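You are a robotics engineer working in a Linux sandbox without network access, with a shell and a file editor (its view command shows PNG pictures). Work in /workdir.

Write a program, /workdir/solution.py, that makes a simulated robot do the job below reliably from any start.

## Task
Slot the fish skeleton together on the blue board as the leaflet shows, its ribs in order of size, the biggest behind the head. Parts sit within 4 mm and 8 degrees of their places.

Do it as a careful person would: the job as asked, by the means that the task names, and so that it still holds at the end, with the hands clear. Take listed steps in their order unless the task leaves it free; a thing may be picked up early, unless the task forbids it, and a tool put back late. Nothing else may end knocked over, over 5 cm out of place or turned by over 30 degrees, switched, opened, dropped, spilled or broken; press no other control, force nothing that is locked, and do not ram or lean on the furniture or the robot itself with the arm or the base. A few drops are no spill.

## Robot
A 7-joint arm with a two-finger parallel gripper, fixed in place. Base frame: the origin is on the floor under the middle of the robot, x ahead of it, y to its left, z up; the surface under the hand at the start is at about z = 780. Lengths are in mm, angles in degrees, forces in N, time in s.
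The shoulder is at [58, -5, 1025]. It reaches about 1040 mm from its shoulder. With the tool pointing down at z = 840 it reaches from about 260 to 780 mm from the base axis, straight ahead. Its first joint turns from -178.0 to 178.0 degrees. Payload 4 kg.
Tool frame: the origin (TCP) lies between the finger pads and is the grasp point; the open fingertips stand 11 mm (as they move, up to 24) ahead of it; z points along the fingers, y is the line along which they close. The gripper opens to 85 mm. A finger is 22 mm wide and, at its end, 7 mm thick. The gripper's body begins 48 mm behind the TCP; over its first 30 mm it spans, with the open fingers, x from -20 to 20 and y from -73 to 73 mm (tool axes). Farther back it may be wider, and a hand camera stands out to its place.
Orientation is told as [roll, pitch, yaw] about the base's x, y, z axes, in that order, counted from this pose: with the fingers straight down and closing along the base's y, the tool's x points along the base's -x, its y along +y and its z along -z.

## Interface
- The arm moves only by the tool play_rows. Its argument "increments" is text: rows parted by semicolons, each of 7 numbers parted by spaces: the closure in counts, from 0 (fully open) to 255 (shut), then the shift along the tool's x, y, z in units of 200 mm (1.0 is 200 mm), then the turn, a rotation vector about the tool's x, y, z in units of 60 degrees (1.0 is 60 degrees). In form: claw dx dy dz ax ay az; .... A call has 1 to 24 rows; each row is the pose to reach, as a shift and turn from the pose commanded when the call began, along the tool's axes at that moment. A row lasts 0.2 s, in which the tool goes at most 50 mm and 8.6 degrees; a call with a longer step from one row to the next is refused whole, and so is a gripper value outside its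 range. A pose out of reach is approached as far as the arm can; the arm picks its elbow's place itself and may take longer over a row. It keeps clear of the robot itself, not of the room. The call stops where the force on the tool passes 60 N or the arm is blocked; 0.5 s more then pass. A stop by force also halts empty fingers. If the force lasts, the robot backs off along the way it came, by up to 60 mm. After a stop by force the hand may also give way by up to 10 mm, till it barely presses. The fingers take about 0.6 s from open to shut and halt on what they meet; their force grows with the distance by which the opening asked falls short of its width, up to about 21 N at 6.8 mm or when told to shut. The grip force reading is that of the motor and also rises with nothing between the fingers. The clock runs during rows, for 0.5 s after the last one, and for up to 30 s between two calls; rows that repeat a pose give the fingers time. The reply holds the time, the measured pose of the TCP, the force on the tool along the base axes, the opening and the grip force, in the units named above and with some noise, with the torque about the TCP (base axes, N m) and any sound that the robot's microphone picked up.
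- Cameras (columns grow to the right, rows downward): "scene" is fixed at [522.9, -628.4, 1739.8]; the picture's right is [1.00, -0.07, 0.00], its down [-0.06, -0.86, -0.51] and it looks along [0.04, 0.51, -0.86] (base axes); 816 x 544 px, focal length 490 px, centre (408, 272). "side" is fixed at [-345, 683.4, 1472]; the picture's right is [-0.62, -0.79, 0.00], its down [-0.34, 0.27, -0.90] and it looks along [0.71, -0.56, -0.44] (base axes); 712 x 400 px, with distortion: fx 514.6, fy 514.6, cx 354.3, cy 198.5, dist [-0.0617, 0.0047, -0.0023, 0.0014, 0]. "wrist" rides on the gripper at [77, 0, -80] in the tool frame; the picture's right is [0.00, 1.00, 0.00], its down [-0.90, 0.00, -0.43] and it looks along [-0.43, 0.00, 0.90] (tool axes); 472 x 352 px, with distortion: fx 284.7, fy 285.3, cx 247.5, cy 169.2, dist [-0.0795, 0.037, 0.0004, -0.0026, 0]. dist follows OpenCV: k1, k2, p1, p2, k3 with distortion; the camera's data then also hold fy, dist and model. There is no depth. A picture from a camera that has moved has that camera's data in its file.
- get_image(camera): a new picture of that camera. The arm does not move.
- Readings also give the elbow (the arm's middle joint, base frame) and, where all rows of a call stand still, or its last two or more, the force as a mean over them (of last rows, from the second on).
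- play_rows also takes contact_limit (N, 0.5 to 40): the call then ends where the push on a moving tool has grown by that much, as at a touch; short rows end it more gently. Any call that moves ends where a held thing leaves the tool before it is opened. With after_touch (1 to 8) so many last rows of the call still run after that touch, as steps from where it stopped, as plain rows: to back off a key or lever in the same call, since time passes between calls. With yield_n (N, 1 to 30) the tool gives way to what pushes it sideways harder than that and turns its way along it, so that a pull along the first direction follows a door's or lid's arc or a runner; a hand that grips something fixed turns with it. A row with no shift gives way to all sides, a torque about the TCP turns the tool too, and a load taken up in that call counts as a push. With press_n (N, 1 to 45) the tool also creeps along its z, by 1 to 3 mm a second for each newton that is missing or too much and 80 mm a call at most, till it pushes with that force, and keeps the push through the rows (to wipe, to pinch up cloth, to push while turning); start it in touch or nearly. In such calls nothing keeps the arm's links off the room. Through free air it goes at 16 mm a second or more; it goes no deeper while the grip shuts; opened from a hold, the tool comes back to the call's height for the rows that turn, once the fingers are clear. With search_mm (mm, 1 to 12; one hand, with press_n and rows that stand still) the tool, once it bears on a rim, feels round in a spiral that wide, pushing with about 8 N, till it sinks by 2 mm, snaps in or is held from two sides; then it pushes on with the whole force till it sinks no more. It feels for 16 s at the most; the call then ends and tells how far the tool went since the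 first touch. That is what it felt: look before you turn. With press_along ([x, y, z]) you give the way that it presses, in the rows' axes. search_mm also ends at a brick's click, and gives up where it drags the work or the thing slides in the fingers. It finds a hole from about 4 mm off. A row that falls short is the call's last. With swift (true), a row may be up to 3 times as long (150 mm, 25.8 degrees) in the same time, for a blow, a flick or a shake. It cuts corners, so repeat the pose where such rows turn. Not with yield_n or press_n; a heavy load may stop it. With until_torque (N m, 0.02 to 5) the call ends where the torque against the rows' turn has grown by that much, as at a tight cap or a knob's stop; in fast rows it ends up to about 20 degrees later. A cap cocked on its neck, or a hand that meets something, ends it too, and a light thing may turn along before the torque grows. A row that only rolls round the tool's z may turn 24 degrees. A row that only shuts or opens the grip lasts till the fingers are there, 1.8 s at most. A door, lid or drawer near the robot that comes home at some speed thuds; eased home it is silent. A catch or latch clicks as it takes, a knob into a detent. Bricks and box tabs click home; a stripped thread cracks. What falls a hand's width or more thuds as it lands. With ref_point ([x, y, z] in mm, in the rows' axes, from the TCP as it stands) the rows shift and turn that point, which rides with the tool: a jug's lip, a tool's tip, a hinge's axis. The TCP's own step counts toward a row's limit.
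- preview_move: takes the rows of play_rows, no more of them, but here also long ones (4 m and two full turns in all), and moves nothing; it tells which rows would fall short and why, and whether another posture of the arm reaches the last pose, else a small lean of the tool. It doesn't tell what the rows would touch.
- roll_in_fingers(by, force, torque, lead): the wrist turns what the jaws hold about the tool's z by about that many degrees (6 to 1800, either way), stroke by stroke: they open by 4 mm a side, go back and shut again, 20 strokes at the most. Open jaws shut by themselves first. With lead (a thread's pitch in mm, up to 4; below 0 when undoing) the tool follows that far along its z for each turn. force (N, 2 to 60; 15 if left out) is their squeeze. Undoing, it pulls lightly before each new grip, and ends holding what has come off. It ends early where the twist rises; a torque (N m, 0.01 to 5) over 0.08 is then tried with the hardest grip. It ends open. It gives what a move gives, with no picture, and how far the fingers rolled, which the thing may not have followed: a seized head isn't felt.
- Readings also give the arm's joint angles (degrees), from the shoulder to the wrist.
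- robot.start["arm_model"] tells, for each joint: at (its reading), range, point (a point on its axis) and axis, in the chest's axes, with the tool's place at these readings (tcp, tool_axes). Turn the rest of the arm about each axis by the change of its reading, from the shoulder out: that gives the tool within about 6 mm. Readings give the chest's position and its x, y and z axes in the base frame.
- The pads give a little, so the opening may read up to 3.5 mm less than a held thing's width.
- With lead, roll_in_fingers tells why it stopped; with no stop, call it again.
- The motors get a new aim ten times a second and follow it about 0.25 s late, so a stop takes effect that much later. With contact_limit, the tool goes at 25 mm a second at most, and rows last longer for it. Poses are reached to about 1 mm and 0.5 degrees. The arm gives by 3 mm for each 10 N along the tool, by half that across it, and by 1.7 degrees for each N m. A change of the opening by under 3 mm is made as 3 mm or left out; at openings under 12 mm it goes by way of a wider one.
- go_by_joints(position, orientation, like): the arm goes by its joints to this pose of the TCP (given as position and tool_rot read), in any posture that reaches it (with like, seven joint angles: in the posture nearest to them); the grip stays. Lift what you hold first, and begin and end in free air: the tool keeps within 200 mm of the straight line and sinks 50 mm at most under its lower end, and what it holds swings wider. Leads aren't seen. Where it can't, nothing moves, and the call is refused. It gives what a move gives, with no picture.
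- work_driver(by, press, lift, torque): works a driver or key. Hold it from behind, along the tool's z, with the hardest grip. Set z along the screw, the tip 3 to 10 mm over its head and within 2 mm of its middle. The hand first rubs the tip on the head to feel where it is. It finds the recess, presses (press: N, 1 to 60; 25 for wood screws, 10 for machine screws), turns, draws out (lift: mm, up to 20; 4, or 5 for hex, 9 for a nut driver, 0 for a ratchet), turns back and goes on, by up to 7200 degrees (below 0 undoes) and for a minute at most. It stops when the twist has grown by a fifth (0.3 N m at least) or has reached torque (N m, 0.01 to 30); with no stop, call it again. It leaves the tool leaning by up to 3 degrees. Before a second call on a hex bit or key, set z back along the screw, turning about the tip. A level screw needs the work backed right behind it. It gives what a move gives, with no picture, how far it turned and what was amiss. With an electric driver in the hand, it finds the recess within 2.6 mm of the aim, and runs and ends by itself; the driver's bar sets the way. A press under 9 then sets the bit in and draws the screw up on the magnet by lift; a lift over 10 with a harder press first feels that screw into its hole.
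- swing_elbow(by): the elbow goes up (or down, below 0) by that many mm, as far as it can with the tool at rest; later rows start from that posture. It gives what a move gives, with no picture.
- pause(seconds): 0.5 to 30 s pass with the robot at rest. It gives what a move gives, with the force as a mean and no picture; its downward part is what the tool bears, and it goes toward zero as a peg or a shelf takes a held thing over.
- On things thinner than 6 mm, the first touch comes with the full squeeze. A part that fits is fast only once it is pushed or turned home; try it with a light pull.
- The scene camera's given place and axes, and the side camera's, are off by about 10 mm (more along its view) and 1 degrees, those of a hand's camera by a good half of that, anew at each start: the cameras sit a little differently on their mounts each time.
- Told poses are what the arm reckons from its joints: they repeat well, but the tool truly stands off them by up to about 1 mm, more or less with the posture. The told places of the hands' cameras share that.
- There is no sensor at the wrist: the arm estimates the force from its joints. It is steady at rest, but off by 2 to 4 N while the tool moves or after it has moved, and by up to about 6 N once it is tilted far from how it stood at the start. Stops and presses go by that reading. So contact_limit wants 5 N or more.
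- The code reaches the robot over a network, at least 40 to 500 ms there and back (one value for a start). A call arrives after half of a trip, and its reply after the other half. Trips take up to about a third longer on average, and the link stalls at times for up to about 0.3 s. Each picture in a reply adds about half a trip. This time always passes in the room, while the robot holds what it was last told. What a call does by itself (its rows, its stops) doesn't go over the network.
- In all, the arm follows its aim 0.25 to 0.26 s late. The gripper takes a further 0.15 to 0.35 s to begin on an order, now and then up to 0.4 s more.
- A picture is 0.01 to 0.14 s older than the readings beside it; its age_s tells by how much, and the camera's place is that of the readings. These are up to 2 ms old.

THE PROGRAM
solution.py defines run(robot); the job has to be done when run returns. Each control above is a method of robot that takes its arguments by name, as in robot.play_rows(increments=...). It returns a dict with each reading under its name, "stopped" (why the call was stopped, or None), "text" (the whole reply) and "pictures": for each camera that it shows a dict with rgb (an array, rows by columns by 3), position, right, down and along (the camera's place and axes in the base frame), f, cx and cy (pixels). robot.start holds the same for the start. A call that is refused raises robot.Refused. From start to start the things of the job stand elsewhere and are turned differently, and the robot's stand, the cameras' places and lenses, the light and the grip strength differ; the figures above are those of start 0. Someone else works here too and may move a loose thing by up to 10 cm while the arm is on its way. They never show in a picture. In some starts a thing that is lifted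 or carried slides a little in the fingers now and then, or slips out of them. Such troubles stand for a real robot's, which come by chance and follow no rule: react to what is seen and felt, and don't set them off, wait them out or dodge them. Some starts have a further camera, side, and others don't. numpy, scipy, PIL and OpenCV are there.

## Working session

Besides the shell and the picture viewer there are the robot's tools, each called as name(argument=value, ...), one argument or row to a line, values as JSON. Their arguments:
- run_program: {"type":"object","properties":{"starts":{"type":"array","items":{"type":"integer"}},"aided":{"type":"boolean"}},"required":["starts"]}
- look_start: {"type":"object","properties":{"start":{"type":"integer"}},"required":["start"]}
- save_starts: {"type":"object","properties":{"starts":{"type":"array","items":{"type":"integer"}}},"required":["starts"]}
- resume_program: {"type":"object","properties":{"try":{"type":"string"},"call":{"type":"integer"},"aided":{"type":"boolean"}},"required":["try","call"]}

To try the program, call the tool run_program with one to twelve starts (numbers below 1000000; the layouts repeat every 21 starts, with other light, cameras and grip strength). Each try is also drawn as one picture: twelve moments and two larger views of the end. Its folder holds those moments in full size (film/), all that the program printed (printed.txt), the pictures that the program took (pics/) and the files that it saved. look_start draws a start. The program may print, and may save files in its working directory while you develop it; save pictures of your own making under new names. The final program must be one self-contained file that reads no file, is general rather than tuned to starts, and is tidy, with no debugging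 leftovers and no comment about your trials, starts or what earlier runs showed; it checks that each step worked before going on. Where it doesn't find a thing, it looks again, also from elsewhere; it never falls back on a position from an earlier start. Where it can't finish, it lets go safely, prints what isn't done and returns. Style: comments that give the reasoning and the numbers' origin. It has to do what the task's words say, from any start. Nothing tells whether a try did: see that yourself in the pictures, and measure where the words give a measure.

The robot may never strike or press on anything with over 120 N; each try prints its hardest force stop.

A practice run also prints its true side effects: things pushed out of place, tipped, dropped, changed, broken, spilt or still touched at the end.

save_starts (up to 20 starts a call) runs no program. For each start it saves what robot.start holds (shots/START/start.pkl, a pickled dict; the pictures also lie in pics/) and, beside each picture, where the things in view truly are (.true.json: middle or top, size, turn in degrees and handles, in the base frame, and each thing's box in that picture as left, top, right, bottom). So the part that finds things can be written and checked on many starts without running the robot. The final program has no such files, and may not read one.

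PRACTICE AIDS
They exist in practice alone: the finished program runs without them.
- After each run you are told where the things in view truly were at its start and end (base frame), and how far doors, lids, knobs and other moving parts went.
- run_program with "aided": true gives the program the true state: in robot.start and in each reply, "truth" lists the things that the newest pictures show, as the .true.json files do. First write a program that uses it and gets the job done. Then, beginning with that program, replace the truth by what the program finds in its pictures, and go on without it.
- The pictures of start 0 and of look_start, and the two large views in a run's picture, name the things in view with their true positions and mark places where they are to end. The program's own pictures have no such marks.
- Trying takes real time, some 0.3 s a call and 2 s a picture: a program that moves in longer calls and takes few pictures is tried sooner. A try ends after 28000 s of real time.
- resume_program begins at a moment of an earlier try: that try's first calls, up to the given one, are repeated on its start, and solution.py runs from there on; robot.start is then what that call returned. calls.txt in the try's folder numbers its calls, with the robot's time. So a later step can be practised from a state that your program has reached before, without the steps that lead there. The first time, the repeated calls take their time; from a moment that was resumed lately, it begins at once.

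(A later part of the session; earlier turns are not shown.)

View /tmp/films_a.png

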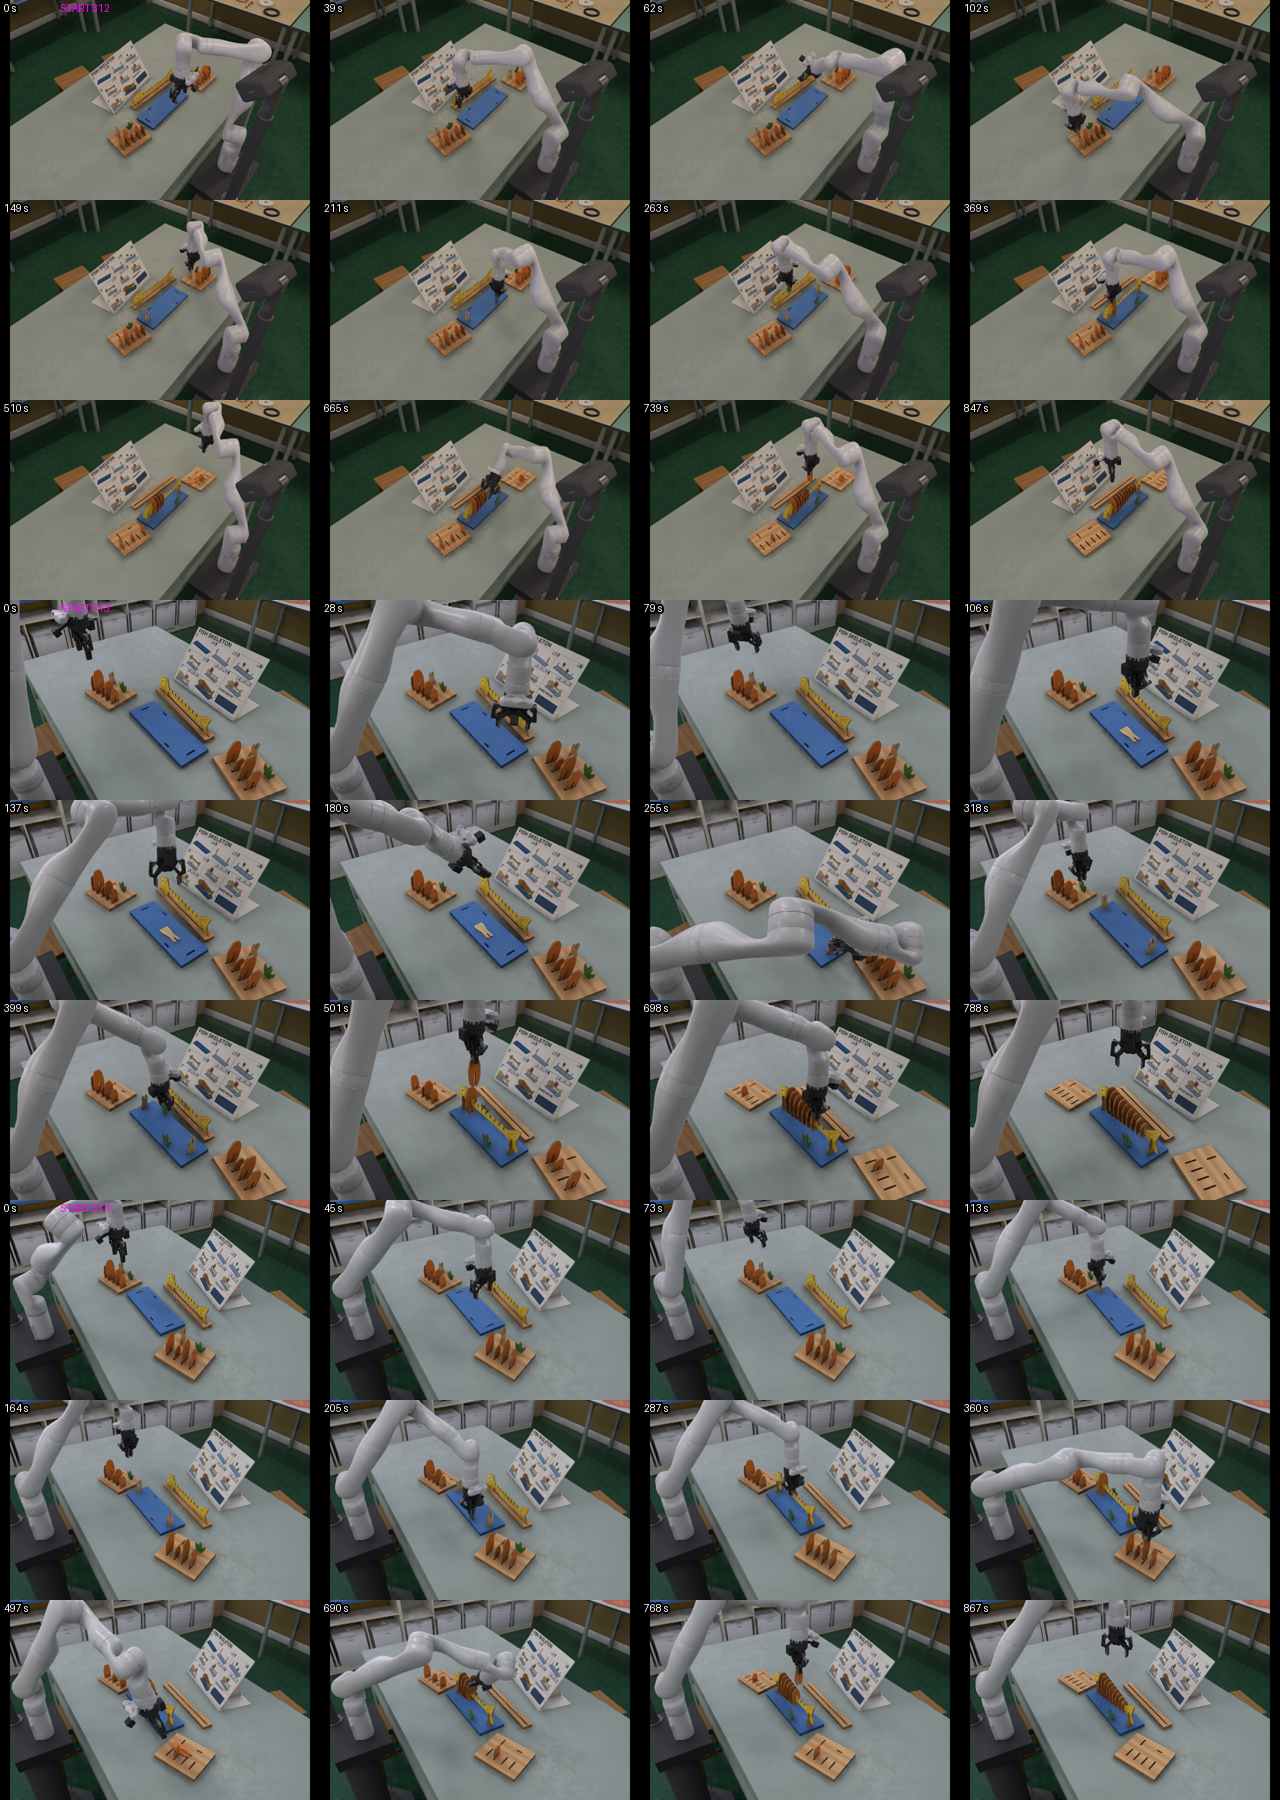

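View /tmp/films_b.png

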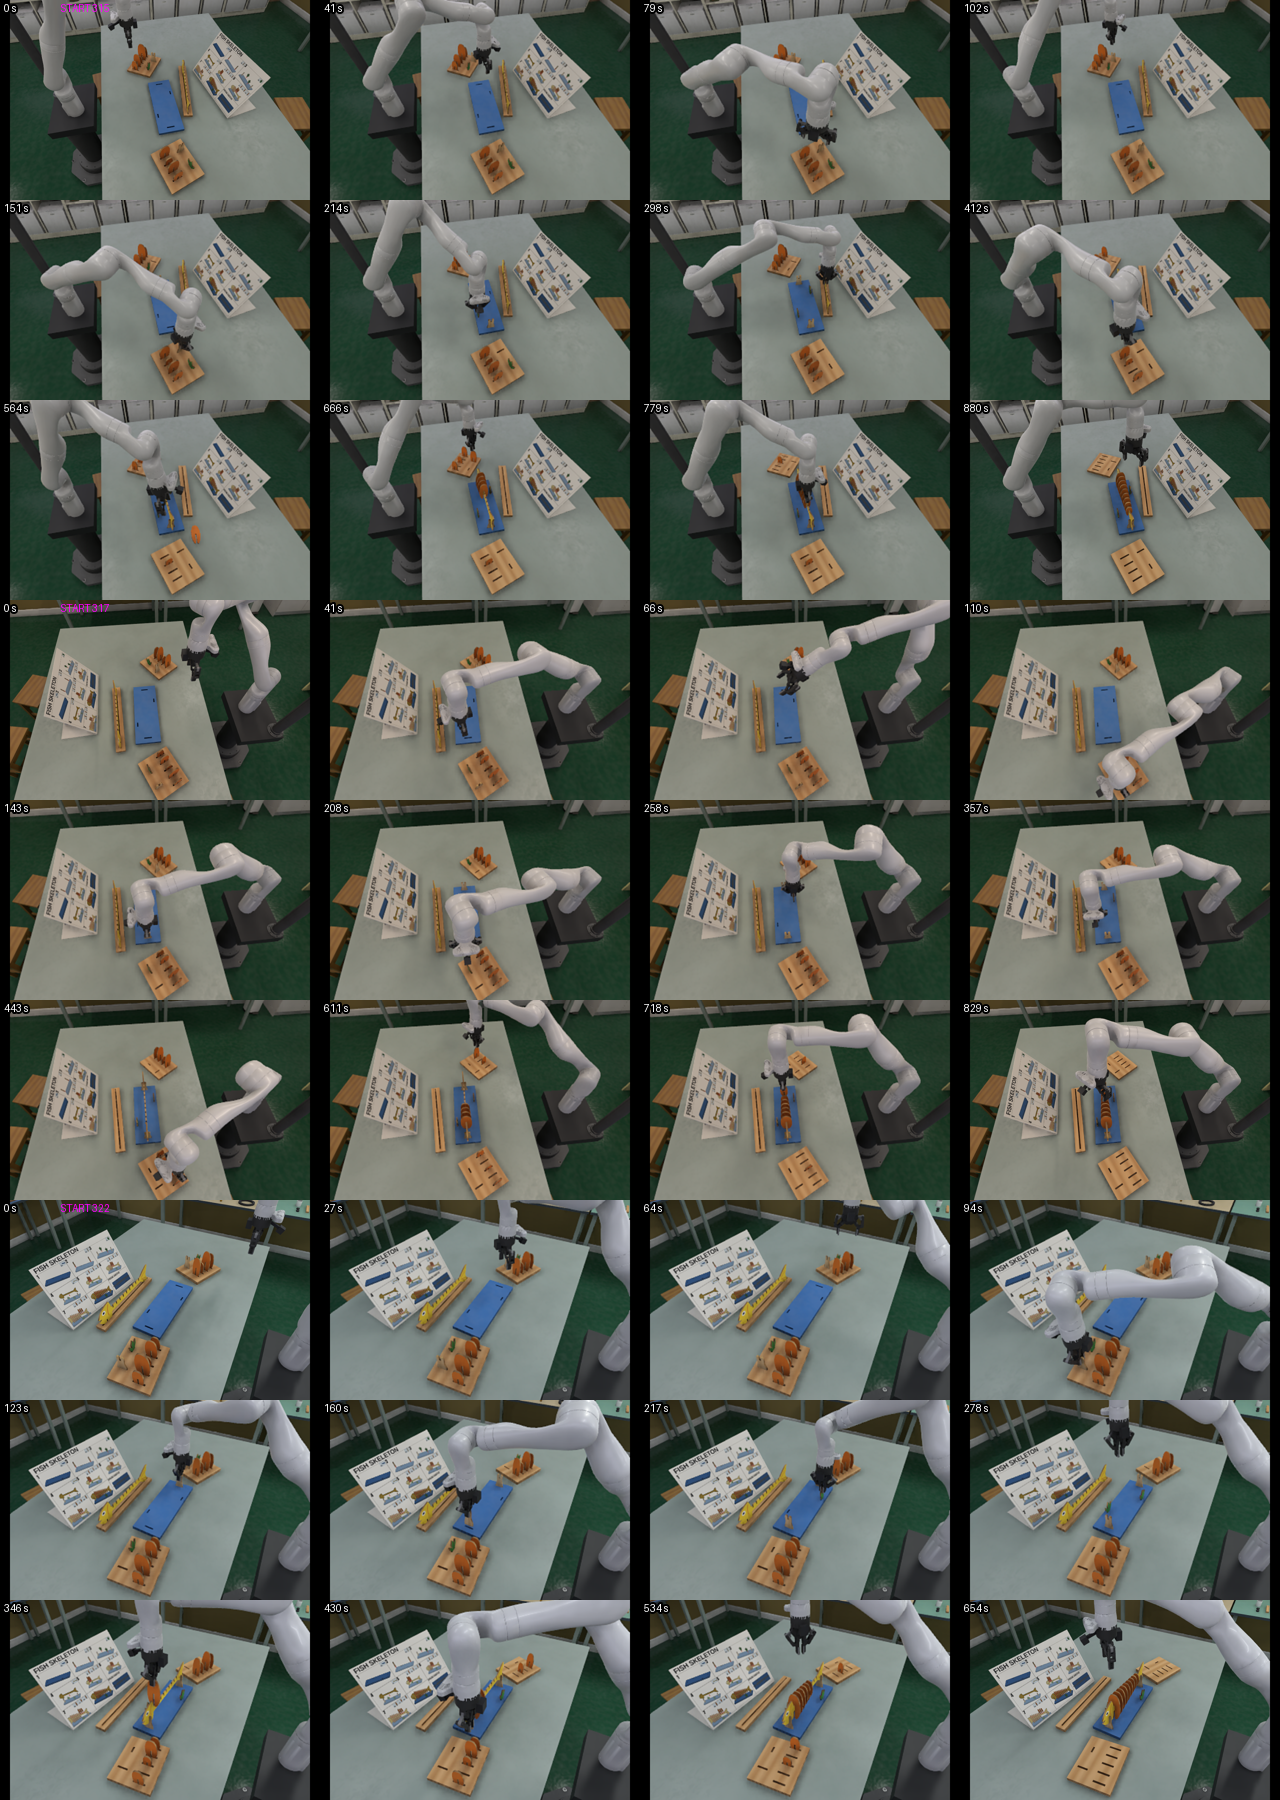

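```bash
cd /workdir; cmp solution.py runs/036_start325/solution.py && echo "identical to the file that was tried"; python3 -c "import ast,sys; ast.parse(open('solution.py').read()); print('parses')"; grep -nE "^(import|from) " solution.py; echo '--- file access / aids / dev leftovers:'; grep -nE "\bopen\(|np\.load|pickle|imread|imwrite|truth|#dev|note\(|/workdir|TODO|breakpoint" solution.py; echo '--- comments that mention trials:'; grep -niE '(#|""").*\b(trials?|starts|runs?|practice|earlier|debug|layout)\b' solution.py; echo '--- prints:'; grep -n "print(" solution.py; sed -n 1,12p solution.py
```

```text
identical to the file that was tried
parses
2:from functools import lru_cache
3:from itertools import islice, product, takewhile
5:import cv2
6:import numpy as np
7:from scipy.ndimage import gaussian_filter1d, label, map_coordinates
8:from scipy.optimize import least_squares, linear_sum_assignment
9:from scipy.spatial import cKDTree
10:from scipy.spatial.transform import Rotation
--- file access / aids / dev leftovers:
--- comments that mention trials:
644:        """Runs poses as rows; tells whether all of them ran."""
1048:        self.white = colour_cast(robot.start["pictures"]["wrist"]["rgb"])   # the hand starts high over the table
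1162:        """The hand's turn at which the base's length runs across the picture."""
2071:        """Finds everything; starts afresh where that fails, as when a thing is moved meanwhile."""
--- prints:
2099:                print("Setting the %s down right here: %s." % (scene.held.name, trouble))
2111:            print("Stopped: %s." % trouble)
2115:            print("The hand isn't clear: %s." % trouble)
2117:        print("Not in place: %s." % ", ".join(missing) if missing else "The skeleton is complete.")
"""Slots the plywood fish skeleton together on its blue board."""
from functools import lru_cache
from itertools import islice, product, takewhile

import cv2
import numpy as np
from scipy.ndimage import gaussian_filter1d, label, map_coordinates
from scipy.optimize import least_squares, linear_sum_assignment
from scipy.spatial import cKDTree
from scipy.spatial.transform import Rotation
```

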